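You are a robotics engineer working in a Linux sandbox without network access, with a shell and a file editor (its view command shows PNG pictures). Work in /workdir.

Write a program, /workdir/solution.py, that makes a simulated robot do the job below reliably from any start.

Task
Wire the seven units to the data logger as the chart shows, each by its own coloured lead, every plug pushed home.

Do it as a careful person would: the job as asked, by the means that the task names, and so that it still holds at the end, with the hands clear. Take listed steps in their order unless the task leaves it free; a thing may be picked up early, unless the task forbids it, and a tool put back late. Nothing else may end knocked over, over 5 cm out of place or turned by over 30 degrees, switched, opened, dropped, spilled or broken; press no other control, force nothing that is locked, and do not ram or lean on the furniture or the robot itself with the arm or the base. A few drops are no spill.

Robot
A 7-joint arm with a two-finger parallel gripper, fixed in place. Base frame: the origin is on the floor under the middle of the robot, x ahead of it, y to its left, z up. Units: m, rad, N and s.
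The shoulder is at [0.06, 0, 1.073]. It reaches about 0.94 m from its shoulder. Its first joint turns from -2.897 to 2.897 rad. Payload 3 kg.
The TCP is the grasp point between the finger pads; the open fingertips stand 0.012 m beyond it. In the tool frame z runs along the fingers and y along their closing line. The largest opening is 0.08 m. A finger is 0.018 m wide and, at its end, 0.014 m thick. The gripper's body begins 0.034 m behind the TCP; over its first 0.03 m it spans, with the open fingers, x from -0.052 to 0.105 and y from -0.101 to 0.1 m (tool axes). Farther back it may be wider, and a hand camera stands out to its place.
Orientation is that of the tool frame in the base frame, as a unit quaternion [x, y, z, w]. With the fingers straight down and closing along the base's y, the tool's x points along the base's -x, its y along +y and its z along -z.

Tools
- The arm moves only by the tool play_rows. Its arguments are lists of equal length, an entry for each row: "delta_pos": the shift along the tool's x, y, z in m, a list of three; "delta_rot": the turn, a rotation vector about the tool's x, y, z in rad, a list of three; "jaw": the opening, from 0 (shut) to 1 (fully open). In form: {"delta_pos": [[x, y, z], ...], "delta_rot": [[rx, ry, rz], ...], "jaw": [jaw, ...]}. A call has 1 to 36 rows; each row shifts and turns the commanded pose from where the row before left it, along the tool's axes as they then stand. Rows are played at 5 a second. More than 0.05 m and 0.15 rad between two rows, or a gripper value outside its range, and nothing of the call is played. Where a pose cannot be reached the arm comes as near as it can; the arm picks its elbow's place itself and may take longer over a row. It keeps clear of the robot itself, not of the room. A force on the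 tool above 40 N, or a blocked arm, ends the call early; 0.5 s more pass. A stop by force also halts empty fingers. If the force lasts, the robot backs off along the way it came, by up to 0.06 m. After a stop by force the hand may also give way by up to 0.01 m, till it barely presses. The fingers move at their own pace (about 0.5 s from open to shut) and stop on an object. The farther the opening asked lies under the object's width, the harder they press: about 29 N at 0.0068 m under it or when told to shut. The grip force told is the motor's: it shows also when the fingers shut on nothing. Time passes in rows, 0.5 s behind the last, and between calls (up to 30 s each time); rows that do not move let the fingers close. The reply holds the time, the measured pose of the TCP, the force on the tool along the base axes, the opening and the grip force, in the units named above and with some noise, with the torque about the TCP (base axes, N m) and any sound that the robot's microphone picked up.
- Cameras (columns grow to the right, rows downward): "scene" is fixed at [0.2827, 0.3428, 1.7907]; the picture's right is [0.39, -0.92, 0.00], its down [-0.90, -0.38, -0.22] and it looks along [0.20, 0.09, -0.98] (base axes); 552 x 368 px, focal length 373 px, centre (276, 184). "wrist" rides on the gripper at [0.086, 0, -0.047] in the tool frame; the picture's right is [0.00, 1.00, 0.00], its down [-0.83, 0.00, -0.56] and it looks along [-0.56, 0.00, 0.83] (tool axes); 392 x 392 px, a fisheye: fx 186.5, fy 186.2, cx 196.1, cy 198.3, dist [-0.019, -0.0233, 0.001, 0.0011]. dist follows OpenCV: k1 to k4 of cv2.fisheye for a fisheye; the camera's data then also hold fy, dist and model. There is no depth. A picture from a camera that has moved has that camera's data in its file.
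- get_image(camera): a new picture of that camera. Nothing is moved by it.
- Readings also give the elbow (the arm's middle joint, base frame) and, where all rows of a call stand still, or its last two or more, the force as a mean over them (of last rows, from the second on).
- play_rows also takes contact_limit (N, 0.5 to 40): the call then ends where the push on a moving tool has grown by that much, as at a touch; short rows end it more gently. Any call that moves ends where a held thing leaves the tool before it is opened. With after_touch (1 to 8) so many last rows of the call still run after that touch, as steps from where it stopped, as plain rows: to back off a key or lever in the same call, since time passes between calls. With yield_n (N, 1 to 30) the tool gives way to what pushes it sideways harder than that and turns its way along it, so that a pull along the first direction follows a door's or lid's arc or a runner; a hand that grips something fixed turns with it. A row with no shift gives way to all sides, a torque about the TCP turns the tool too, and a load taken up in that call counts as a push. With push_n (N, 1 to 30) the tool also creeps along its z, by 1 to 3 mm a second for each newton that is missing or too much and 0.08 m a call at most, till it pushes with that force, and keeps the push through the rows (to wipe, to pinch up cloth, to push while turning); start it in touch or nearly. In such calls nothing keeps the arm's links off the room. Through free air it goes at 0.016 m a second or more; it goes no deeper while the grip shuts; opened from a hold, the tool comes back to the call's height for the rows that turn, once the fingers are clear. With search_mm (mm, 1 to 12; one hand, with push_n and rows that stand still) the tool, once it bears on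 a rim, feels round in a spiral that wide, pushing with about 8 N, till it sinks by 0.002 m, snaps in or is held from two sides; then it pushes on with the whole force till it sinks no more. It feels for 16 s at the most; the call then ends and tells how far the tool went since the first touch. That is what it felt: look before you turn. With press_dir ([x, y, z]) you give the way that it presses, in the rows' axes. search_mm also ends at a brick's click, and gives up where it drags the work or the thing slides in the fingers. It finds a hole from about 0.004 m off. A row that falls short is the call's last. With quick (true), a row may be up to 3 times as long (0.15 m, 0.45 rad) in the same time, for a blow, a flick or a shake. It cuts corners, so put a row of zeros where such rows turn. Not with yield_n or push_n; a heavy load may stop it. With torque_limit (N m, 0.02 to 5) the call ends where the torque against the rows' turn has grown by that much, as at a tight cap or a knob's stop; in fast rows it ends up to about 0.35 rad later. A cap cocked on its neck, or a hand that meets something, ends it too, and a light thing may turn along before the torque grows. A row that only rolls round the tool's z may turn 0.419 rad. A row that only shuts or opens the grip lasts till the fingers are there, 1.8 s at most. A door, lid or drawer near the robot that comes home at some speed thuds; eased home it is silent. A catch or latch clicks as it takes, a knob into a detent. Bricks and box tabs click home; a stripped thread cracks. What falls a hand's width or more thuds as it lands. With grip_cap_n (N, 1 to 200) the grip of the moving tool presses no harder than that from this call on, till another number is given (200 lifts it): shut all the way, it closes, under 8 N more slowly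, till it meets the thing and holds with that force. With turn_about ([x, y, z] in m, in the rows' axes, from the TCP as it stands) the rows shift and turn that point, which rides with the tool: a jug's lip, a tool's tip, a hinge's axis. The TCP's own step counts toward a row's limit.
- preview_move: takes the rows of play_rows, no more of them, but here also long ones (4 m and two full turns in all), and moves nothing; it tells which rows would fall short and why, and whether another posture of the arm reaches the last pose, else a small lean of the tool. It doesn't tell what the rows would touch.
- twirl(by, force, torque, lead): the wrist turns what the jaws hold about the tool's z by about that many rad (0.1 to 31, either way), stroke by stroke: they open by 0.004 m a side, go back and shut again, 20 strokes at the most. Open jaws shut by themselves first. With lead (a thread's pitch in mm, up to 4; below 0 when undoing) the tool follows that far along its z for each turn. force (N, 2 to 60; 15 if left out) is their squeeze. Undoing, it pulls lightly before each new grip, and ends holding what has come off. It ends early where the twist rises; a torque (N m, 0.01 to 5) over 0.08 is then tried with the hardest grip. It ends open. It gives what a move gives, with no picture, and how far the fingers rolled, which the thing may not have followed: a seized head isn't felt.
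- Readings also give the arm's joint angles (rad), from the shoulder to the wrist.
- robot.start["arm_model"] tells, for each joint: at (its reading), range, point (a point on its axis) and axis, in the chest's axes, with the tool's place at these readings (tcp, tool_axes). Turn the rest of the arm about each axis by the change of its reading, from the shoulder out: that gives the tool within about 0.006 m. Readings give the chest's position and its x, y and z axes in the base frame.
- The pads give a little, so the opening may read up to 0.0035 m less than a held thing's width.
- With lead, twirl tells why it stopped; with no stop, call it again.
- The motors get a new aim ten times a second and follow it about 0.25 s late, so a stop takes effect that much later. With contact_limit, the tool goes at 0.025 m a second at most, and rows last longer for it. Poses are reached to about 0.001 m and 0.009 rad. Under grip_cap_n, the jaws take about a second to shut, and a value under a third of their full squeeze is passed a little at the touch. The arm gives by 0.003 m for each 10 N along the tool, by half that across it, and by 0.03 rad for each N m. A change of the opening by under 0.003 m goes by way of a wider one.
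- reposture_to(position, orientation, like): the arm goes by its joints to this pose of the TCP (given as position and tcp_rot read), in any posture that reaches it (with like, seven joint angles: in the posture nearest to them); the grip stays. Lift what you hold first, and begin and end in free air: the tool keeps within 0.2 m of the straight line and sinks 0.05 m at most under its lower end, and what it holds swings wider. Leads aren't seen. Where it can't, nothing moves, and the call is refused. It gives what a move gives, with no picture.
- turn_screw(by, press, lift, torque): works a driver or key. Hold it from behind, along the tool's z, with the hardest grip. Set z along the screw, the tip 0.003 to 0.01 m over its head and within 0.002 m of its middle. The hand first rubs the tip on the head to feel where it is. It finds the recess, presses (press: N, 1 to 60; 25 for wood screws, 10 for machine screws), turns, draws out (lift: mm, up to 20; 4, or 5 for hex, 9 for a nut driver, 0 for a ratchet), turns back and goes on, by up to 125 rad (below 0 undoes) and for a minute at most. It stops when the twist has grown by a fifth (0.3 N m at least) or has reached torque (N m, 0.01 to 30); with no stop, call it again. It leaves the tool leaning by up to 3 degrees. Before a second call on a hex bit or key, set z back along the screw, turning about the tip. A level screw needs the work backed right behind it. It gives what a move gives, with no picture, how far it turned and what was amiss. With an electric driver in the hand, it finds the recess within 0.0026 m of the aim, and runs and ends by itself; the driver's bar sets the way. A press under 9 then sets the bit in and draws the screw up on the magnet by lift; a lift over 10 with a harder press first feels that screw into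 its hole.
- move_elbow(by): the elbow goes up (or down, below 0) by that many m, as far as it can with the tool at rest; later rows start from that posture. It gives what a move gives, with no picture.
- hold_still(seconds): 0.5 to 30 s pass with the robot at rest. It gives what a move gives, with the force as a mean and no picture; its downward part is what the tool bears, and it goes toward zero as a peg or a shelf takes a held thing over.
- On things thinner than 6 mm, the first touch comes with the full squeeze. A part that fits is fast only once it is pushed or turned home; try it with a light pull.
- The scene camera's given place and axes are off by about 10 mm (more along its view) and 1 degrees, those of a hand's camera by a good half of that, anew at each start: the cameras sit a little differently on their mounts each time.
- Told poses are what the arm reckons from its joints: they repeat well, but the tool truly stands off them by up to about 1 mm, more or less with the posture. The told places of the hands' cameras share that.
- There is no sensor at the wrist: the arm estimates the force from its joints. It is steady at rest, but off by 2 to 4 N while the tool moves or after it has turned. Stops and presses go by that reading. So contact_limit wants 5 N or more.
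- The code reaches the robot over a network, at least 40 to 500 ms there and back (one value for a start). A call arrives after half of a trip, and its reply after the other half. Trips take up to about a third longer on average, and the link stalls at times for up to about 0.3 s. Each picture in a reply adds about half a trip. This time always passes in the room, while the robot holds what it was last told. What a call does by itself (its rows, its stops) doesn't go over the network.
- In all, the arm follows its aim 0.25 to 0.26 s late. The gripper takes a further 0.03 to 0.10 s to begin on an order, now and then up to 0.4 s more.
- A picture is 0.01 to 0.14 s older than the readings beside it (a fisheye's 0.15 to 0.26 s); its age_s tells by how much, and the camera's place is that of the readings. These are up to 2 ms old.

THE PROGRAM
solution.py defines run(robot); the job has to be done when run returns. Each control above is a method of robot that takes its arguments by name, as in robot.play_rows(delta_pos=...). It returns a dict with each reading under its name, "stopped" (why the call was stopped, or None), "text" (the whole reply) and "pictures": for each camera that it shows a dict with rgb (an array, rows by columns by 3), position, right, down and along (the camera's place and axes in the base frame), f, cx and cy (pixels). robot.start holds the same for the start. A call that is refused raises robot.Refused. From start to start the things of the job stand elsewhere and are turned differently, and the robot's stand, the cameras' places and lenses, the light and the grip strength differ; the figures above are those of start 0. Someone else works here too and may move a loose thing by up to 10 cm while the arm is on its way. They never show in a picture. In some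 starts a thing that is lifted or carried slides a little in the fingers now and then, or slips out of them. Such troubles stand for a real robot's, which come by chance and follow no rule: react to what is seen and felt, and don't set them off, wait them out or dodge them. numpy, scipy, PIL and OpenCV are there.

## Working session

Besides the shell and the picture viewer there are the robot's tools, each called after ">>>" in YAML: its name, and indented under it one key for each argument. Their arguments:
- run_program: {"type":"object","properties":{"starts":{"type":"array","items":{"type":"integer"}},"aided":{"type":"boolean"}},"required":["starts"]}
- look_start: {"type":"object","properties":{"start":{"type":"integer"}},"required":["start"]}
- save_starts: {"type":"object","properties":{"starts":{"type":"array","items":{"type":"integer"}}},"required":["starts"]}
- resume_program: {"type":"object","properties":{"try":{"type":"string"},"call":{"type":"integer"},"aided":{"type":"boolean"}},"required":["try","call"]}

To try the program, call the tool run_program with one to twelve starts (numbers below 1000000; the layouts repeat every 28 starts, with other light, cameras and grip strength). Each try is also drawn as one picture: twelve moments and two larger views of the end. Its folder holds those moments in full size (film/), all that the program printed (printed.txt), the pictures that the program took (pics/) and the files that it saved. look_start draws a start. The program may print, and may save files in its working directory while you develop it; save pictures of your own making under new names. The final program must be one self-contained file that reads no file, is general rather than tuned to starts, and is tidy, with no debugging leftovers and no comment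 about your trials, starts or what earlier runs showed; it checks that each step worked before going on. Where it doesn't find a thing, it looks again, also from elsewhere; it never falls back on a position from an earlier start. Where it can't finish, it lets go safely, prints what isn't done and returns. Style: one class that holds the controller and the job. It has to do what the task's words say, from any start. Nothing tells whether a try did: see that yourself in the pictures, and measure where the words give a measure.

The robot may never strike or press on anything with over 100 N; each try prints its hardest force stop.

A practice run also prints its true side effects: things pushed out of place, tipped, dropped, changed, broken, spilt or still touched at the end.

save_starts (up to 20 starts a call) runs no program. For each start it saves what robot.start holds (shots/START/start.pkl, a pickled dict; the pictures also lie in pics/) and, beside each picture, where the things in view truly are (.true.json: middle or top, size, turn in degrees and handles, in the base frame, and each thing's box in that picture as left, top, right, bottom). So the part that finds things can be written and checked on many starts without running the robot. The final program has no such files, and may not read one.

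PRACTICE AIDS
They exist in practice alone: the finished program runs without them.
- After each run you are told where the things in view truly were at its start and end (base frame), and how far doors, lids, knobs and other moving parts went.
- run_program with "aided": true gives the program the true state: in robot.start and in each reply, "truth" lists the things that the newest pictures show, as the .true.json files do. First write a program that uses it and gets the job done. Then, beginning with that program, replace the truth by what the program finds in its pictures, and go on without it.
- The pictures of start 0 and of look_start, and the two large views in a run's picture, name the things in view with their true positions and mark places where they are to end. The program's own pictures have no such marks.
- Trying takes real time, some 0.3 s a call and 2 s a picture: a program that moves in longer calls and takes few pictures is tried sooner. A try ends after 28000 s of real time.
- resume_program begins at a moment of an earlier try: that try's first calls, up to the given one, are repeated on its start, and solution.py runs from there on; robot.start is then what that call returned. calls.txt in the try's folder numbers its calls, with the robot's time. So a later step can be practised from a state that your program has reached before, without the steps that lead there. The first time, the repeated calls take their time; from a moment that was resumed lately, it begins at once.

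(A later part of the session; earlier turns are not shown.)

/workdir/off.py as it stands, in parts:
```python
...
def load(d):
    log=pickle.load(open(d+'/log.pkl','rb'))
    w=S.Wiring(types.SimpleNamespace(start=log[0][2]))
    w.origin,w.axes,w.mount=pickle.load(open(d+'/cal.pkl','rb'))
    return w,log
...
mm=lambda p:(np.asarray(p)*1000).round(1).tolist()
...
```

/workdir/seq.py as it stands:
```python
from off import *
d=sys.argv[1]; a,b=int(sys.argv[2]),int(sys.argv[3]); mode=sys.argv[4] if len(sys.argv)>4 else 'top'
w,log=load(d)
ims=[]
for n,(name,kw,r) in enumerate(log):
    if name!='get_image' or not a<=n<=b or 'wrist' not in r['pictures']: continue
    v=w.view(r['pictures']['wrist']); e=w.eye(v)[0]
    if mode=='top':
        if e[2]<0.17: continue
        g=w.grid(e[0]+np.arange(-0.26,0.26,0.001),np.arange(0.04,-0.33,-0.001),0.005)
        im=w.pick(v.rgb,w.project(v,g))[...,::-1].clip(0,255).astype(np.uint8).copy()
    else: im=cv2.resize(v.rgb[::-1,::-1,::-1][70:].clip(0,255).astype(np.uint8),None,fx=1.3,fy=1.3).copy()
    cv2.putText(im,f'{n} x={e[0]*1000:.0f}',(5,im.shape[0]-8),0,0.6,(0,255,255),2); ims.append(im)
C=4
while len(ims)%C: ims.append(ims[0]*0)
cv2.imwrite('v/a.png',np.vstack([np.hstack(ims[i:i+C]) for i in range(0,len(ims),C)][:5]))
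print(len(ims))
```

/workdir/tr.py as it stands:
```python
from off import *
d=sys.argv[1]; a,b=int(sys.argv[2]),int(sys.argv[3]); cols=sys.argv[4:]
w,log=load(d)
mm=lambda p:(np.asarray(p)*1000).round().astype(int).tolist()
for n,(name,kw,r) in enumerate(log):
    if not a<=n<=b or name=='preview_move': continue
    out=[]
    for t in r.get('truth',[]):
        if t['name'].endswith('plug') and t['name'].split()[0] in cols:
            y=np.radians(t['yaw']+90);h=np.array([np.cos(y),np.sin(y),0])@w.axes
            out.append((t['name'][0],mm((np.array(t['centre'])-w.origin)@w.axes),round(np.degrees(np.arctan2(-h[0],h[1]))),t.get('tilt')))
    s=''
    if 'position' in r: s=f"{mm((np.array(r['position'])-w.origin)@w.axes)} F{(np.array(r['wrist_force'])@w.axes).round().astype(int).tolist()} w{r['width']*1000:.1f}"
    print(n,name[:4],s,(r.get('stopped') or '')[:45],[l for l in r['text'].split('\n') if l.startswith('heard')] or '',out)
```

```bash
cd /workdir && for s in 17 3; do echo == $s; grep -v "seat \|no free" runs/011_start$s/printed.txt | head -150; done
```

```text
== 17
frame [0.6912 0.4125 0.7417] mount [-1.7, -2.4, 4.3, -9.6, 3.7, -8.9]
order ('purple', 'orange', 'white', 'blue', 'red', 'green', 'yellow') {('purple', 'white'): 0.4, ('orange', 'white'): 0.3, ('blue', 'yellow'): 1.1, ('red', 'green'): 0.8}
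[28] t=38 purple->port 5 at [78.2, -92.7] 5 m0.91 grip c0.0 h5 d3 hold c0.3 h5 d3
[28] t=38 purple->TRACKER at [126.1, -88.4] 5 m0.95 grip c0.0 h5 d3 hold c0.3 h5 d3
     near [-0.4, 0.5, -0.8] pitch 5 m0.94
     hand TRACKER w 0.015 []
     entry [0.8, -3.9, -0.6]  [0.1, 1.6, -3.0]
     press [0.8, 0.7, -0.2] snap [-2.1, -4.2, 1.5]
[48] t=66 purple->port 5 at [78.9, -89.9] 32 m0.96 grip c0.0 h32 d2 hold c0.3 h32 d3
     near [-0.4, 0.5, -1.2] pitch 3 m0.94
     hand port 5 w 0.0152 []
     entry [0.3, -3.5, -0.3]  [1.0, 0.8, -0.1]
     press [0.2, 1.1, -0.1] snap [-2.1, -20.4, 3.3]
[68] t=94 orange->port 7 at [266.5, -158.8] -21 m0.96 grip c0.1 h-21 d2 hold c0.3 h-21 d3
[68] t=94 orange->12 V at [315.9, -168.6] -21 m0.95 grip c0.0 h-21 d3 hold c0.3 h-21 d3
     near [0.1, 0.6, -1.2] pitch 6 m0.96
     hand port 7 w 0.012 []
     entry [0.3, -4.5, 0.4]  [-0.9, -0.5, -0.1]
     press [0.3, 0.5, 0.7] snap [-0.0, -1.1, 0.8]
[89] t=121 orange->12 V at [315.5, -170.0] -22 m0.95 grip c0.0 h-22 d3 hold c0.3 h-22 d3
     near [0.0, 0.8, -1.1] pitch 9 m0.95
     hand 12 V w 0.012 []
     entry [-0.1, -4.5, -0.3]  [1.3, 0.1, -1.5]
     press [-0.3, 0.3, -0.2] snap [-1.2, -3.9, -2.5]
[113] t=148 white->port 6 at [157.0, -33.5] 23 m0.93 grip c23.1 h5 d6 sh hold c1.0 h20 d48
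[113] t=148 white->SONAR at [192.4, -24.4] 15 m0.94 grip c32.4 h-2 d6 sh hold c0.9 h15 d40
   DRAW [113] t=148 white [157.0, -33.5] c1.0 h20 d48  to [187.0, -100.0]
[127] t=166 white->port 6 at [182.8, -93.4] 3 m0.97 grip c0.0 h3 d3 hold c0.3 h3 d3
[127] t=166 white->SONAR at [194.9, -31.7] 23 m0.98 grip c1.2 h-3 d3 hold c1.2 h9 d26
     near [-0.1, 0.8, -1.1] pitch 2 m0.97
     hand port 6 w 0.017 [([-0.2, -0.9, -1.7], 91)]
     entry [0.3, -4.5, -1.6]  [0.6, -0.9, -0.5]
     press [0.6, 0.3, -1.3] snap [-0.5, -2.8, 0.2]
[147] t=192 white->SONAR at [190.4, -19.3] 52 m0.94 grip None hold c1.8 h4 d119
   DRAW [147] t=192 white [190.4, -19.3] c1.8 h4 d119  to [190.4, -80.0]
[166] t=214 white->SONAR at [254.6, -97.5] -41 m0.80 grip c12.0 h-32 d6 hold c10.8 h-41 d26
     near [-0.1, 1.3, -2.0] pitch 5 m0.87
     hand SONAR w 0.017 [([-0.0, -1.1, -1.7], 90)]
     entry [0.6, -6.2, -0.7]  [0.7, -0.4, 1.3]
   [179] t=240.3 stop: stopped in row 2: it sank and bears again, or is held from two sides; the comman [-1.3, -1.8, -0.2]
     search [1.1, -4.5, 0.1]  [0.4, -2.2, -0.2]
     press [1.1, -1.0, -0.1] snap [0.3, -2.5, 0.9]
[187] t=250 blue->CAMERA at [-149.3, -111.5] 11 m0.94 grip c0.0 h11 d2 hold c0.3 h11 d3
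[187] t=250 blue->port 3 at [-102.1, -102.1] 3 m0.95 grip c0.0 h3 d2 hold c0.3 h3 d3
     near [-0.2, 0.8, -1.1] pitch 6 m0.94
     hand port 3 w 0.015 [([0.7, 0.3, -1.7], 90)]
     entry [0.5, -3.1, -0.2]  [0.9, 0.1, 0.1]
     press [0.4, 0.8, -0.2] snap [-1.0, -20.2, 3.3]
[206] t=277 blue->CAMERA at [-156.8, -95.5] 7 m0.95 grip c0.0 h7 d3 hold c0.3 h7 d3
     near [0.0, 0.8, -1.6] pitch 5 m0.96
     hand CAMERA w 0.015 [([0.3, 0.5, -1.7], 90)]
     entry [0.6, -3.1, -1.3]  [-0.3, -1.6, 0.3]
     press [0.3, 1.6, -1.0] snap [1.6, -20.3, 2.8]
[225] t=305 red->BEACON at [-297.9, -93.8] 5 m0.93 grip c0.0 h5 d3 hold c0.3 h5 d3
[225] t=305 red->port 2 at [-250.3, -89.6] 5 m0.95 grip c0.0 h5 d2 hold c0.3 h5 d3
     near [0.1, 0.8, -1.2] pitch 6 m0.95
     hand port 2 w 0.011 [([-0.2, 0.7, -0.7], 91)]
     entry [0.5, -3.0, -0.8]  [0.1, -0.6, -0.5]
     press [0.3, 1.9, -0.5] snap [-0.9, -20.2, 2.6]
[244] t=332 red->BEACON at [-294.3, -92.3] 38 m0.96 grip c0.2 h29 d2 hold c0.7 h23 d3
     near [0.4, 0.9, -0.9] pitch 8 m0.94
     hand BEACON w 0.011 [([0.2, 3.2, -0.8], 91)]
     entry [0.3, -6.2, -1.1]  [-1.0, -0.3, -3.2]
     press [0.3, -1.2, -1.0] snap [2.3, -4.2, 0.4]
[263] t=359 green->FORCE at [-446.6, -79.7] -14 m0.93 grip c0.0 h-14 d2 hold c0.3 h-14 d3
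[263] t=359 green->port 1 at [-400.1, -91.8] -15 m0.96 grip c9.4 h-32 d6 hold c0.6 h-15 d14
     near [-0.2, 0.9, -1.4] pitch 2 m0.95
     hand FORCE w 0.017 [([-0.4, -1.3, -0.7], 91)]
     entry [0.2, -4.2, -0.5]  [0.4, -1.8, 0.9]
     press [0.1, 1.2, -0.3] snap [3.6, -20.6, 3.1]
[288] t=389 green->port 1 at [-398.6, -73.1] 64 m0.72 grip None hold c1.9 h7 d123
   DRAW [288] t=389 green [-398.6, -73.1] c1.9 h7 d123  to [-438.6, -100.0]
   [295] HEARD ['heard: pop']
the green plug has come out of FORCE
the orange plug has come out of 12 V
[318] t=422 green->FORCE at [-398.9, -59.2] -12 m0.82 grip c29.7 h14 d6 sh hold c1.0 h-14 d36
[318] t=422 green->port 1 at [-368.6, -104.2] -51 m0.97 grip c2.9 h-33 d6 hold c0.7 h-36 d9
     near [-0.1, -0.2, 4.4] pitch 7 m0.91
     hand port 1 w 0.0173 [([-0.4, 4.2, 3.3], 95)]
     entry [0.2, -13.6, 0.8]  [-0.1, -1.0, 0.7]
     search [0.1, -13.5, -0.3]  [0.6, -8.5, 1.0]
the green plug did not find the mouth of port 1
[339] t=466 green->port 1 at [-379.6, -64.7] 49 m0.95 grip None hold c2.5 h20 d197
   DRAW [339] t=466 green [-379.6, -64.7] c2.5 h20 d197  to [-429.6, -110.0]
the fingers closed to 0.0000 m on the green lead
[350] t=479 green->port 1 at [-379.3, -65.0] 49 m0.93 grip None hold c2.9 h12 d208
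   DRAW [350] t=479 green [-379.3, -65.0] c2.9 h12 d208  to [-439.3, -100.0]
[367] t=505 green->FORCE at [-290.3, -162.7] -57 m0.96 grip c12.7 h-31 d6 sh hold c1.7 h-54 d116
[367] t=505 green->port 1 at [-288.3, -138.0] -47 m0.97 grip c36.5 h-21 d2 sh hold c1.8 h-53 d131
   DRAW [367] t=505 green [-288.3, -138.0] c1.8 h-53 d131  to [-258.3, -110.0]
[380] t=527 green->FORCE at [-298.9, -143.1] 27 m0.95 grip c14.8 h53 d2 sh hold c1.6 h38 d112
[380] t=527 green->port 1 at [-268.9, -128.4] 7 m0.94 grip c9.0 h-19 d2 hold c1.7 h4 d120
   DRAW [380] t=527 green [-268.9, -128.4] c1.7 h4 d120  to [-258.9, -100.0]
[393] t=548 green->FORCE at [-334.9, -126.3] 50 m0.91 grip c10.0 h41 d6 sh hold c1.8 h50 d26 sh
[393] t=548 green->port 1 at [-253.7, -101.0] -11 m0.95 grip c0.0 h-11 d2 hold c0.3 h-11 d3
     near [0.2, 0.6, -0.7] pitch 2 m0.94
     hand port 1 w 0.017 [([1.0, -1.5, -0.7], 88)]
     entry [0.2, -2.9, 0.5]  [0.9, -0.1, 1.1]
     press [0.5, 1.2, 0.3] snap [-1.6, -20.2, 2.2]
[412] t=574 yellow->BUMPER at [0.7, -108.3] -12 m0.97 grip c0.0 h-12 d3 hold c0.3 h-12 d3
     near [0.2, 0.6, -1.4] pitch 5 m0.96
     hand BUMPER w 0.011 [([0.3, 1.5, -1.7], 90)]
     entry [0.5, -4.2, 0.1]  [1.2, -2.3, -0.5]
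     press [0.2, 1.0, 0.1] snap [3.4, -19.9, 5.9]
[434] t=604 yellow->port 4 at [-52.6, -98.7] -53 m0.81 grip c15.2 h-35 d3 hold c1.0 h-53 d44
   DRAW [434] t=604 yellow [-52.6, -98.7] c1.0 h-53 d44  to [-2.6, -100.0]
[447] t=624 yellow->port 4 at [22.6, -81.9] -36 m0.96 grip c4.9 h-28 d6 hold c0.8 h-36 d26
   DRAW [447] t=624 yellow [22.6, -81.9] c0.8 h-36 d26  to [2.6, -110.0]
     near [0.3, 0.6, -1.3] pitch 6 m0.94
[460] t=642 yellow->port 4 at [27.4, -96.1] -39 m0.97 grip c3.8 h-30 d2 hold c0.6 h-39 d14
   DRAW [460] t=642 yellow [27.4, -96.1] c0.6 h-39 d14  to [-2.6, -100.0]
     near [0.1, 0.1, -0.2] pitch 5 m0.97
[473] t=659 yellow->port 4 at [14.1, -81.2] -31 m0.97 grip c0.2 h-22 d3 hold c0.6 h-31 d14
     near [0.1, 1.2, -2.0] pitch 6 m0.96
     hand port 4 w 0.011 [([-0.6, -0.1, 0.3], 86)]
     entry [0.5, -4.4, 0.3]  [3.3, -0.9, -2.2]
     press [0.4, 1.8, -0.1] snap [0.4, -17.3, 4.5]
the yellow plug has come out of BUMPER
[758] t=934 green->FORCE at [-333.6, -128.2] 69 m0.95 grip c6.5 h52 d6 sh hold c2.0 h52 d151
   DRAW [758] t=934 green [-333.6, -128.2] c2.0 h52 d151  to [-273.6, -80.0]
[771] t=956 green->FORCE at [-251.0, -105.4] -18 m0.97 grip c0.0 h-18 d2 hold c0.3 h-18 d3
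     near [0.5, 0.4, 2.2] pitch 9 m0.90
the fingers closed to 0.0200 m on the green plug
[786] t=971 green->FORCE at [-251.3, -106.1] -19 m0.97 grip c2.0 h-19 d2 hold c0.3 h-19 d9
     near [0.2, 0.1, 3.4] pitch 6 m0.91
the fingers closed to 0.0108 m on the green plug
[801] t=988 green->FORCE at [-248.3, -105.1] -12 m0.98 grip c0.6 h-12 d2 hold c0.3 h-12 d9
     near [0.3, 0.0, 3.5] pitch 6 m0.90
the fingers closed to 0.0113 m on the green plug
[813] t=1000 green->FORCE at [-241.2, -104.7] -13 m0.98 grip c0.0 h-13 d2 hold c0.3 h-13 d3
     near [0.3, 0.3, 3.1] pitch 8 m0.90
the fingers closed to 0.0110 m on the green plug
[828] t=1015 green->FORCE at [-238.1, -103.8] -14 m0.97 grip c1.3 h-14 d2 hold c0.3 h-14 d9
     near [0.2, 0.4, 2.7] pitch 9 m0.90
     hand FORCE w 0.017 [([0.4, -0.6, -2.7], 90)]
     entry [0.0, -8.8, -0.2]  [-0.2, -1.1, 1.0]
   [841] t=1034.9 stop: stopped in row 2: it sank and bears again, or is held from two sides; the comman [-1.5, -0.2, 0.7]
     search [-0.1, 0.4, 0.8] snap [-0.9, -1.2, 0.7]
FILLED 12 t 1273.6
== 3
frame [0.6552 0.235  0.7407] mount [-0.4, -4.2, -4.5, -6.8, -8.3, 3.9]
order ('blue', 'green', 'red', 'yellow', 'purple', 'white', 'orange') {('blue', 'yellow'): 0.5, ('purple', 'white'): 0.2, ('purple', 'orange'): 1.0}
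[28] t=40 blue->CAMERA at [-170.0, -101.7] 18 m0.95 grip c0.0 h18 d3 hold c0.3 h18 d3
[28] t=40 blue->port 3 at [-124.4, -87.2] 17 m0.95 grip c0.0 h17 d2 hold c0.3 h17 d3
     near [0.1, 0.7, -1.2] pitch 5 m0.95
     hand port 3 w 0.0151 [([1.0, 1.4, -0.7], 90)]
     entry [0.6, -4.2, -0.6]  [-0.8, -0.2, -0.5]
     press [0.4, 0.8, -0.5] snap [-1.5, -1.5, -0.6]
[47] t=68 blue->CAMERA at [-170.7, -101.1] 22 m0.96 grip c0.0 h22 d2 hold c0.3 h22 d3
     near [0.1, 0.9, -1.2] pitch 7 m0.95
     hand CAMERA w 0.0154 [([0.6, 1.4, 0.3], 90)]
     entry [0.3, -1.3, -0.3]  [0.4, 6.4, -5.1]
     press [0.6, 1.1, -0.2] snap [-0.3, -14.8, -0.7]
[66] t=95 green->FORCE at [-423.9, -114.8] -23 m0.95 grip c0.0 h-23 d3 hold c0.3 h-23 d3
[66] t=95 green->port 1 at [-379.8, -133.7] -23 m0.95 grip c0.0 h-23 d2 hold c0.3 h-23 d3
     near [0.0, 0.8, -0.8] pitch 3 m0.95
     hand port 1 w 0.017 [([-0.7, 0.2, 0.3], 90)]
     entry [-0.3, -4.4, -1.0]  [-0.1, -0.8, 0.2]
     press [-0.1, 0.3, -0.7] snap [-1.2, -20.6, 3.3]
[85] t=124 green->FORCE at [-416.4, -131.1] 34 m0.95 grip c0.0 h34 d3 hold c0.3 h34 d3
     near [-0.3, 0.7, -0.9] pitch 3 m0.95
     hand FORCE w 0.017 [([0.0, -0.4, -0.7], 90)]
     entry [0.0, -4.1, -0.1]  [1.3, -1.0, 0.7]
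     press [0.0, 0.8, 0.1] snap [0.2, -21.4, 6.3]
[104] t=150 red->BEACON at [-254.8, -19.5] -42 m0.87 grip None hold c1.9 h-22 d135
[104] t=150 red->port 2 at [-194.2, -21.5] -40 m0.92 grip None hold c1.4 h-31 d92
   DRAW [104] t=150 red [-194.2, -21.5] c1.4 h-31 d92  to [-224.2, -80.0]
[117] t=169 red->BEACON at [-251.5, -38.7] -9 m0.92 grip c0.8 h-0 d0 hold c0.7 h5 d3
[117] t=169 red->port 2 at [-220.4, -78.3] 5 m0.94 grip c0.0 h5 d3 hold c0.3 h5 d3
     near [0.0, 0.7, -1.6] pitch 7 m0.95
     hand port 2 w 0.0111 [([-0.5, 2.4, 0.3], 90)]
     entry [0.2, -3.9, 0.4]  [-0.6, -0.9, -1.1]
     press [0.3, 0.4, 0.5] snap [-2.2, -21.1, 3.3]
[136] t=196 red->BEACON at [-252.3, -27.7] -9 m0.92 grip c1.7 h-0 d3 hold c0.8 h-9 d26
     near [-0.3, 2.3, -3.1] pitch 8 m0.94
     hand BEACON w 0.0111 [([0.2, -0.1, -0.8], 91)]
     entry [0.0, -1.5, -0.5]  [-0.6, 0.4, -0.9]
     press [-0.1, 2.7, 0.0] snap [2.7, -11.0, 2.0]
[155] t=226 yellow->BUMPER at [-27.4, -105.8] -7 m0.96 grip c9.5 h-7 d6 hold c0.9 h-7 d36
[155] t=226 yellow->port 4 at [20.2, -112.1] -8 m0.95 grip c0.0 h-8 d3 hold c0.3 h-8 d3
     near [-0.4, 0.3, -1.2] pitch 6 m0.95
     hand port 4 w 0.0111 [([-0.2, 2.4, -0.7], 90)]
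     entry [0.4, -4.5, 0.1]  [-0.1, -1.1, 0.6]
     press [0.2, 0.3, 0.3] snap [-3.5, -17.8, 3.9]
[174] t=253 yellow->BUMPER at [-29.4, -103.4] -14 m0.96 grip c9.7 h-14 d6 hold c1.2 h-3 d68
   DRAW [174] t=253 yellow [-29.4, -103.4] c1.2 h-3 d68  to [-19.4, -160.0]
[190] t=273 yellow->BUMPER at [-65.1, -181.3] 9 m0.96 grip c1.0 h9 d2 sh hold c0.8 h11 d32
     near [-0.1, 0.5, -1.4] pitch 6 m0.96
     hand BUMPER w 0.0108 [([-0.0, 2.6, -0.9], 90)]
     entry [-0.2, -4.6, 0.4]  [-0.2, -0.1, 0.5]
     press [0.1, 0.2, 0.4] snap [0.9, -21.1, 5.6]
[209] t=301 purple->port 5 at [61.9, -93.3] 19 m0.95 grip c0.0 h19 d2 hold c0.3 h19 d3
[209] t=301 purple->TRACKER at [108.0, -85.5] 11 m0.95 grip c0.0 h11 d2 hold c0.3 h11 d3
     near [-0.3, 0.5, -1.0] pitch 5 m0.94
     hand TRACKER w 0.0151 []
     entry [0.4, -5.3, 0.1]  [-0.9, -1.1, -0.8]
     press [0.5, 0.0, 0.4] snap [-7.0, -20.6, 4.5]
[228] t=329 purple->port 5 at [62.1, -92.0] 35 m0.94 grip c0.1 h26 d2 hold c0.3 h35 d9
     near [0.2, 0.9, -1.3] pitch 4 m0.94
     hand port 5 w 0.0151 []
     entry [0.4, -4.9, -0.1]  [-0.4, -0.6, 0.0]
     press [0.4, -0.3, -0.2] snap [0.8, -2.2, -0.5]
[247] t=356 white->port 6 at [152.3, -76.3] 20 m0.98 grip c0.0 h20 d3 hold c0.3 h20 d3
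[247] t=356 white->SONAR at [197.6, -59.9] 20 m0.98 grip c0.1 h12 d2 hold c0.6 h20 d14
     near [0.1, 0.1, -0.4] pitch 5 m0.99
     hand port 6 w 0.0173 [([0.2, -1.2, -0.7], 91)]
     entry [0.5, -3.6, -0.2]  [0.6, -1.0, -0.4]
     press [0.5, 1.1, -0.2] snap [-1.9, -18.0, 0.5]
[266] t=382 white->SONAR at [198.0, -56.4] 6 m0.98 grip c0.0 h6 d2 hold c0.3 h6 d3
     near [0.0, 0.2, -0.8] pitch 6 m0.99
     hand SONAR w 0.017 [([0.4, -1.3, -0.7], 90)]
     entry [0.5, -4.4, 0.5]  [1.6, -0.9, -0.8]
     press [0.6, 0.8, 0.6] snap [-5.0, -17.0, 4.1]
   [282] t=405.8 stop: stopped in row 2: the force on the tool passed its limit at 40 N (the readings a [0.5, -0.2, 1.6]
[285] t=408 orange->port 7 at [260.7, -85.6] 11 m0.93 grip c22.9 h-7 d6 hold c0.9 h8 d40
[285] t=408 orange->12 V at [308.5, -78.8] 7 m0.94 grip c0.0 h7 d3 hold c0.3 h7 d3
     near [-0.3, 0.2, -0.8] pitch 6 m0.95
     hand 12 V w 0.0122 []
     entry [0.2, -5.1, -0.6]  [1.5, -0.1, -0.8]
     press [0.3, -0.4, -0.6] snap [0.3, -1.0, 0.1]
[304] t=435 orange->port 7 at [260.9, -85.6] 10 m0.94 grip c22.1 h-7 d6 sh hold c0.9 h10 d36
   DRAW [304] t=435 orange [260.9, -85.6] c0.9 h10 d36  to [290.9, -110.0]
[320] t=454 orange->port 7 at [243.9, -88.5] 39 m0.88 grip c22.2 h13 d6 sh hold c0.8 h42 d32
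   DRAW [320] t=454 orange [243.9, -88.5] c0.8 h42 d32  to [293.9, -110.0]
[333] t=474 orange->port 7 at [268.2, -89.8] 25 m0.94 grip c21.6 h7 d6 hold c0.8 h22 d32
   DRAW [333] t=474 orange [268.2, -89.8] c0.8 h22 d32  to [308.2, -110.0]
[350] t=494 orange->port 7 at [270.2, -82.5] 32 m0.92 grip c21.2 h15 d3 sh hold c0.9 h32 d36
   DRAW [350] t=494 orange [270.2, -82.5] c0.9 h32 d36  to [300.2, -80.0]
[363] t=512 orange->port 7 at [285.6, -65.1] 11 m0.95 grip c6.6 h11 d6 hold c0.9 h11 d26
   DRAW [363] t=512 orange [285.6, -65.1] c0.9 h11 d26  to [305.6, -110.0]
     near [0.0, 1.0, -1.6] pitch 9 m0.95
[380] t=532 orange->port 7 at [274.2, -89.9] 28 m0.95 grip c16.3 h28 d6 hold c0.8 h28 d26
   DRAW [380] t=532 orange [274.2, -89.9] c0.8 h28 d26  to [304.2, -100.0]
     near [-0.0, 0.5, -1.1] pitch 6 m0.95
[393] t=551 orange->port 7 at [276.1, -80.6] 26 m0.95 grip c14.3 h26 d6 hold c0.8 h26 d28
   DRAW [393] t=551 orange [276.1, -80.6] c0.8 h26 d28  to [306.1, -100.0]
the yellow plug has come out of BUMPER
[659] t=810 orange->port 7 at [277.5, -75.7] 23 m0.94 grip c13.3 h23 d6 hold c0.8 h23 d32
   DRAW [659] t=810 orange [277.5, -75.7] c0.8 h23 d32  to [307.5, -110.0]
[676] t=830 orange->port 7 at [268.6, -80.4] 33 m0.92 grip c21.5 h15 d2 sh hold c0.9 h33 d32
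   DRAW [676] t=830 orange [268.6, -80.4] c0.9 h33 d32  to [308.6, -110.0]
[693] t=850 orange->port 7 at [273.7, -93.3] 28 m0.95 grip c16.2 h28 d6 hold c0.8 h28 d26
   DRAW [693] t=850 orange [273.7, -93.3] c0.8 h28 d26  to [303.7, -100.0]
     near [0.2, 0.6, -1.5] pitch 8 m0.95
[706] t=870 orange->port 7 at [277.1, -78.4] 23 m0.95 grip c13.8 h23 d6 hold c0.8 h23 d28
   DRAW [706] t=870 orange [277.1, -78.4] c0.8 h23 d28  to [307.1, -110.0]
[723] t=891 orange->port 7 at [276.9, -92.2] 28 m0.95 grip c11.9 h28 d6 hold c0.8 h28 d26
   DRAW [723] t=891 orange [276.9, -92.2] c0.8 h28 d26  to [306.9, -110.0]
     near [0.2, 0.9, -1.3] pitch 9 m0.95
[737] t=910 orange->port 7 at [277.2, -92.8] 28 m0.95 grip c10.3 h28 d6 hold c0.9 h28 d26
   DRAW [737] t=910 orange [277.2, -92.8] c0.9 h28 d26  to [307.2, -110.0]
     near [0.0, 0.6, -0.8] pitch 9 m0.95
[754] t=930 orange->port 7 at [275.2, -95.4] 31 m0.95 grip c13.3 h31 d6 hold c0.8 h31 d26
   DRAW [754] t=930 orange [275.2, -95.4] c0.8 h31 d26  to [305.2, -100.0]
     near [0.0, 0.7, -1.4] pitch 8 m0.95
[768] t=949 orange->port 7 at [279.0, -82.9] 25 m0.95 grip c9.9 h25 d6 hold c0.8 h25 d26
   DRAW [768] t=949 orange [279.0, -82.9] c0.8 h25 d26  to [299.0, -120.0]
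     near [0.1, 0.9, -1.6] pitch 7 m0.95
FILLED 12 t 976.9
```

View /workdir/runs/011_start0/film.png

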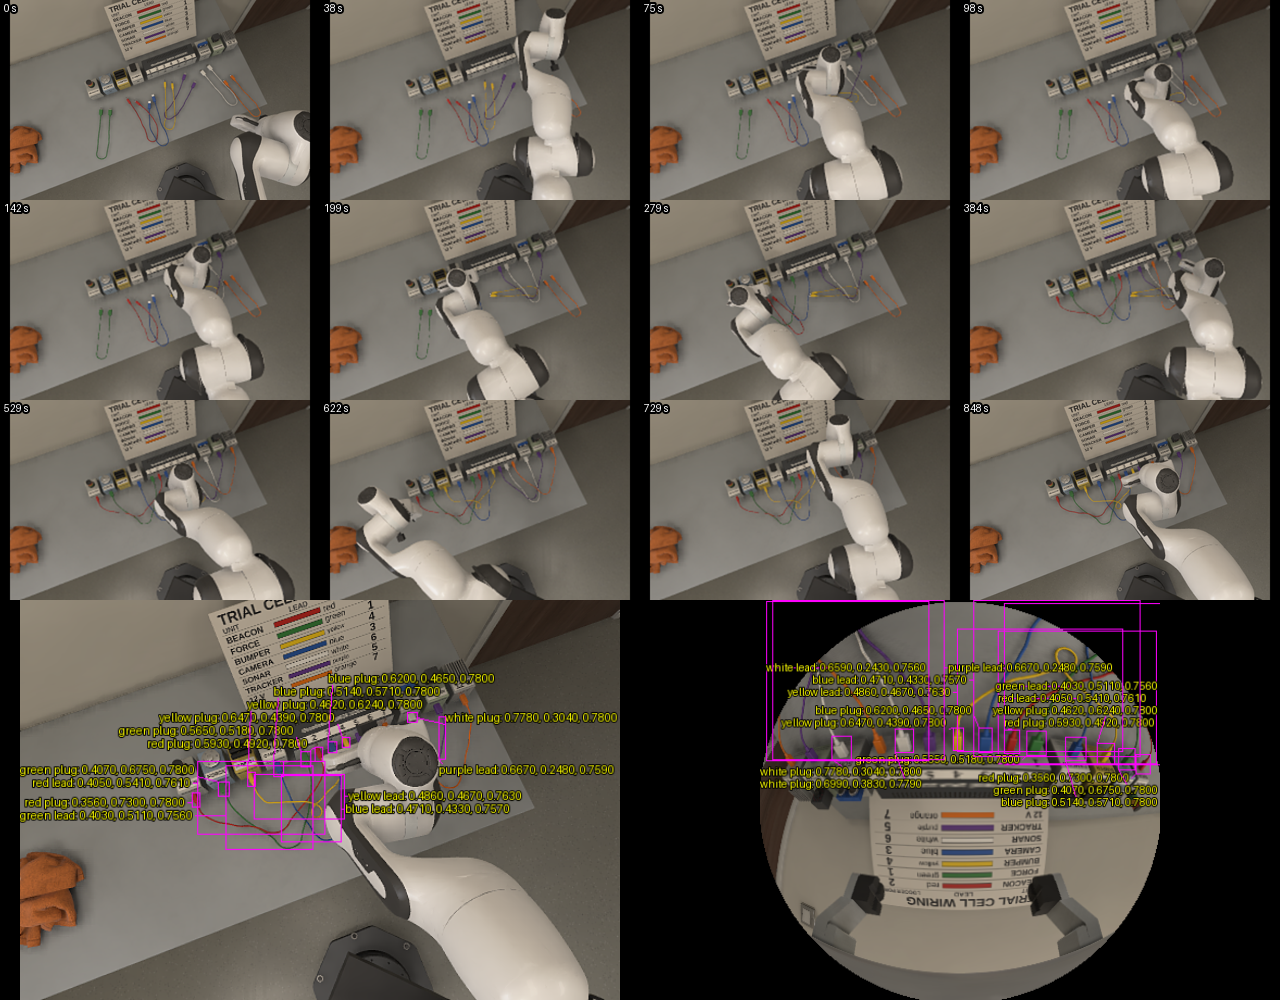

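```bash
cd /workdir && python3 tr.py runs/011_start3 276 286 white; cat t19.py; python3 seq.py runs/011_start3 283 410
```

```text
276 play [188, -28, 51] F[-2, -1, 1] w17.0   [('w', [187, -26, 39], 0, 90), ('w', [76, -14, 39], 0, 90)]
277 play [188, -21, 51] F[2, -1, -1] w17.0 stopped in row 13: the force on the tool chan  [('w', [188, -19, 39], 0, 90), ('w', [76, -14, 39], 0, 90)]
278 play [188, -21, 51] F[3, 2, -1] w17.0   [('w', [188, -19, 39], 0, 90), ('w', [76, -14, 39], 0, 90)]
279 play [188, -16, 51] F[-5, -17, 4] w17.0  ['heard: snap'] [('w', [188, -14, 39], 0, 90), ('w', [76, -14, 39], 0, 90)]
280 play [188, -16, 51] F[-3, -14, 3] w17.0   [('w', [188, -14, 39], 0, 90), ('w', [76, -14, 39], 0, 90)]
281 play [188, -16, 51] F[1, 1, 1] w21.9   [('w', [188, -14, 39], 0, 90), ('w', [76, -14, 39], 0, 90)]
282 play [188, -11, 67] F[0, 0, 2] w21.9 stopped in row 2: the force on the tool passe  [('w', [188, -14, 39], 0, 90), ('w', [76, -14, 39], 0, 90)]
284 play [285, -54, 133] F[0, 2, 0] w79.9   [('w', [188, -14, 39], 0, 90), ('w', [76, -14, 39], 0, 90)]
285 get_    [('w', [188, -14, 39], 0, 90), ('w', [76, -14, 39], 0, 90)]
from off import *
SO={k.name:k for k in S.UNITS+S.PORTS}
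def show(w,v,c):
    v.plugs=[q for k in S.LEADS if w.open_ends(k) for q in w.lying_plugs(v,k)[:len(w.open_ends(k))]]
    out=[]
    for p in [q for q in v.plugs if q.colour==c]:
        t=time.time(); path=w.trace(v,p); A=w.clutter(v,p,path); g=w.plan_grip(p,A); h,rev=w.plan_hold(p,path,A)
        goal=None if h is None else w.clearing(p,A,np.linalg.norm((h.place-p.centre)[:2]))
        L=[x.cell_contents for x in A.__closure__ if getattr(x.cell_contents,'dtype',0)==np.float32][0]
        G=w.grid(p.centre[0]+np.arange(-0.22,0.22,0.001),p.centre[1]+np.arange(-0.22,0.22,0.001),0.005)
        im=w.pick(v.rgb,w.project(v,G))[...,::-1]*0.8
        im=np.hstack([im,L*200]).clip(0,255).astype(np.uint8)
        im=cv2.resize(im,None,fx=2,fy=2,interpolation=cv2.INTER_NEAREST)
        px=lambda q:((q-G[0,0])[...,:2]*2000)
        for off in (0,880):
            for q,col in ((g,(0,255,0)),(h,(0,255,255))):
                if q is None: continue
                for sg in (-1,1):
                    R=np.array([[sg*q.opening/2,-.009,0],[sg*(q.opening/2+.014),-.009,0],[sg*(q.opening/2+.014),.009,0],[sg*q.opening/2,.009,0]])@w.level(q.heading).T+q.place
                    cv2.polylines(im,[(px(R)+[off,0]).astype(np.int32)],True,col,1)
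            if goal is not None: cv2.circle(im,tuple((px(goal)+[off,0]).astype(int).tolist()),8,(255,255,255),2)
        im=np.hstack([im[120:640,200:680],im[120:640,1080:1560]])[::-1].copy()
        cv2.putText(im,f"{c} grip {'-' if g is None else round(float(g.cost),1)} hold {'-' if h is None else round(float(h.cost),1)} rev{rev} {time.time()-t:.1f}s",(5,20),0,0.6,(255,255,255),2)
        out.append(im)
    return out
if __name__=='__main__':
    ims=[]
    for a in sys.argv[1:]:
        d,n,c=a.split(':'); n=int(n); d='runs/'+d
        w,log=load(d); N=notes(d); fl=[x for x in N if x[1]>=n]; fl=(fl[0] if fl else N[-1])[4]
        w.filled={SO[k]:x for k,x in fl}
        ims+=show(w,w.view(log[n][2]['pictures']['wrist']),c)
    while len(ims)%2: ims.append(ims[0]*0)
    cv2.imwrite('v/a.png',np.vstack([np.hstack(ims[i:i+2]) for i in range(0,len(ims),2)]))
16
```

View /workdir/v/a.png

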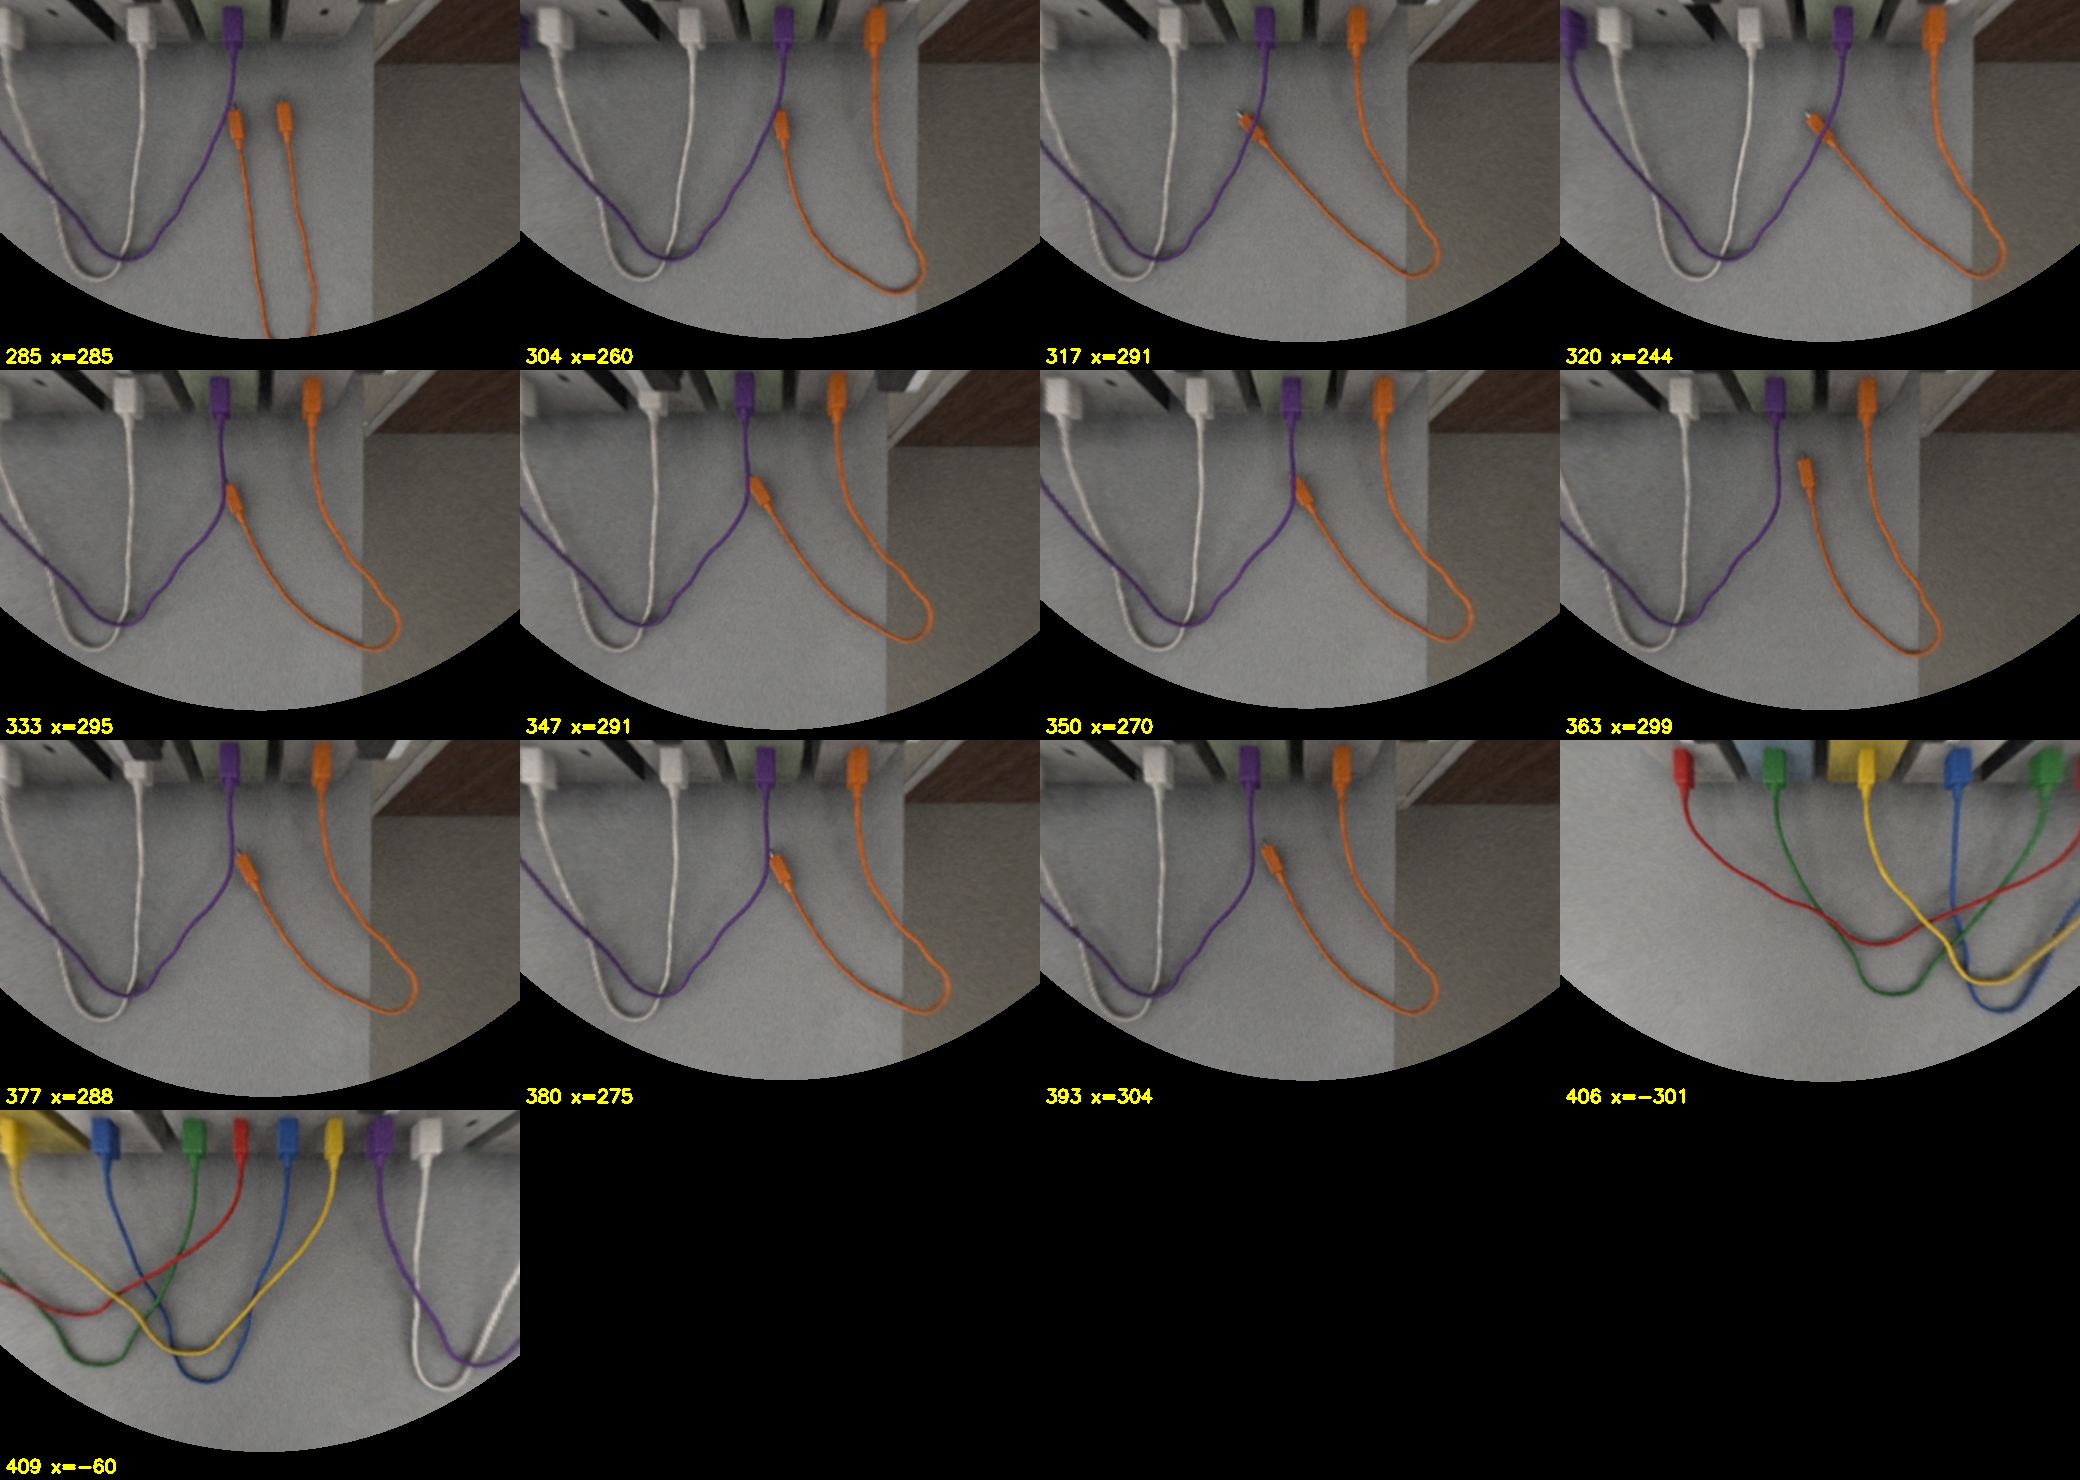

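```bash
cd /workdir && python3 - <<'E'
from off import *
w,log=load('runs/011_start3')
for n in range(272,286):
    name,kw,r=log[n]
    if name=='play_rows':
        print(n,len(kw['delta_pos']),r['time_s'],r.get('joint angles') or r.get('joint_angles'),r['elbow'],mm((np.array(r['position'])-w.origin)@w.axes))
print(log[282][2]['text']); print(log[282][1])
E
python3 seq.py runs/011_start17 260 412
```

```text
272 5 390.1 [0.398, 0.915, -0.375, 1.634, 0.862, 0.607, -1.417] [0.346, 0.087, 1.2051] [198.9, -58.4, 16.2]
273 1 391.1 [0.398, 0.915, -0.375, 1.634, 0.86, 0.607, -1.417] [0.346, 0.087, 1.2051] [199.0, -58.5, 16.4]
274 12 394.1 [0.468, 0.876, -0.424, 1.625, 0.829, 0.634, -1.239] [0.3349, 0.1009, 1.217] [188.1, -32.8, 50.2]
276 1 395.1 [0.469, 0.885, -0.424, 1.611, 0.824, 0.641, -1.229] [0.3358, 0.102, 1.2149] [187.8, -28.2, 50.7]
277 15 398.2 [0.471, 0.901, -0.426, 1.58, 0.808, 0.654, -1.203] [0.3381, 0.1029, 1.21] [188.0, -20.9, 50.5]
278 1 399.0 [0.471, 0.901, -0.426, 1.581, 0.81, 0.651, -1.203] [0.3379, 0.103, 1.211] [187.9, -20.8, 50.5]
279 14 402.4 [0.469, 0.913, -0.426, 1.557, 0.799, 0.665, -1.185] [0.3391, 0.104, 1.207] [188.1, -15.7, 50.6]
280 1 403.2 [0.469, 0.911, -0.424, 1.559, 0.799, 0.661, -1.185] [0.3391, 0.104, 1.207] [188.0, -15.7, 50.6]
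281 2 404.8 [0.469, 0.909, -0.422, 1.562, 0.801, 0.66, -1.187] [0.339, 0.103, 1.2081] [188.0, -15.8, 50.5]
282 2 405.8 [0.48, 0.888, -0.436, 1.557, 0.778, 0.681, -1.159] [0.3348, 0.104, 1.2139] [187.8, -10.6, 66.7]
284 7 407.9 [0.3, 1.176, -0.597, 0.808, 0.379, 1.433, -0.881] [0.3771, 0.0499, 1.1311] [284.6, -53.8, 132.7]
time_s: 405.8
position: [0.7806, 0.0947, 0.8074]
tcp_rot: [-0.38, 0.917, 0.045, 0.11]
wrist_force: [0.5, -0.2, 1.6]
moment: [0.08, 0.28, 0.18]
width: 0.0219
finger_force: 0.1
joint angles: [0.48, 0.888, -0.436, 1.557, 0.778, 0.681, -1.159]
elbow: [0.3348, 0.104, 1.2139]
joints allow a turn about the tool's z of: [3.316, -3.316]
chest position: [-0.0001, 0.0001, 1.073]
chest axes: [[1.0, 0.0, 0.0], [0.0, 1.0, 0.0], [0.0, 0.0, 1.0]]
stops so far: 1, the hardest at 40 N
stopped in row 2: the force on the tool passed its limit at 40 N (the readings are from after the stop); the commanded pose is now the measured one
{'delta_pos': [[-0.004674902518561221, 1.0740003758983732e-05, -0.01918658237703734], [-0.004674902518561221, 1.0740003758983732e-05, -0.01918658237703734]], 'delta_rot': [[0.0, 0.0, 0.0], [0.0, 0.0, 0.0]], 'jaw': [0.275, 0.275]}
20
```

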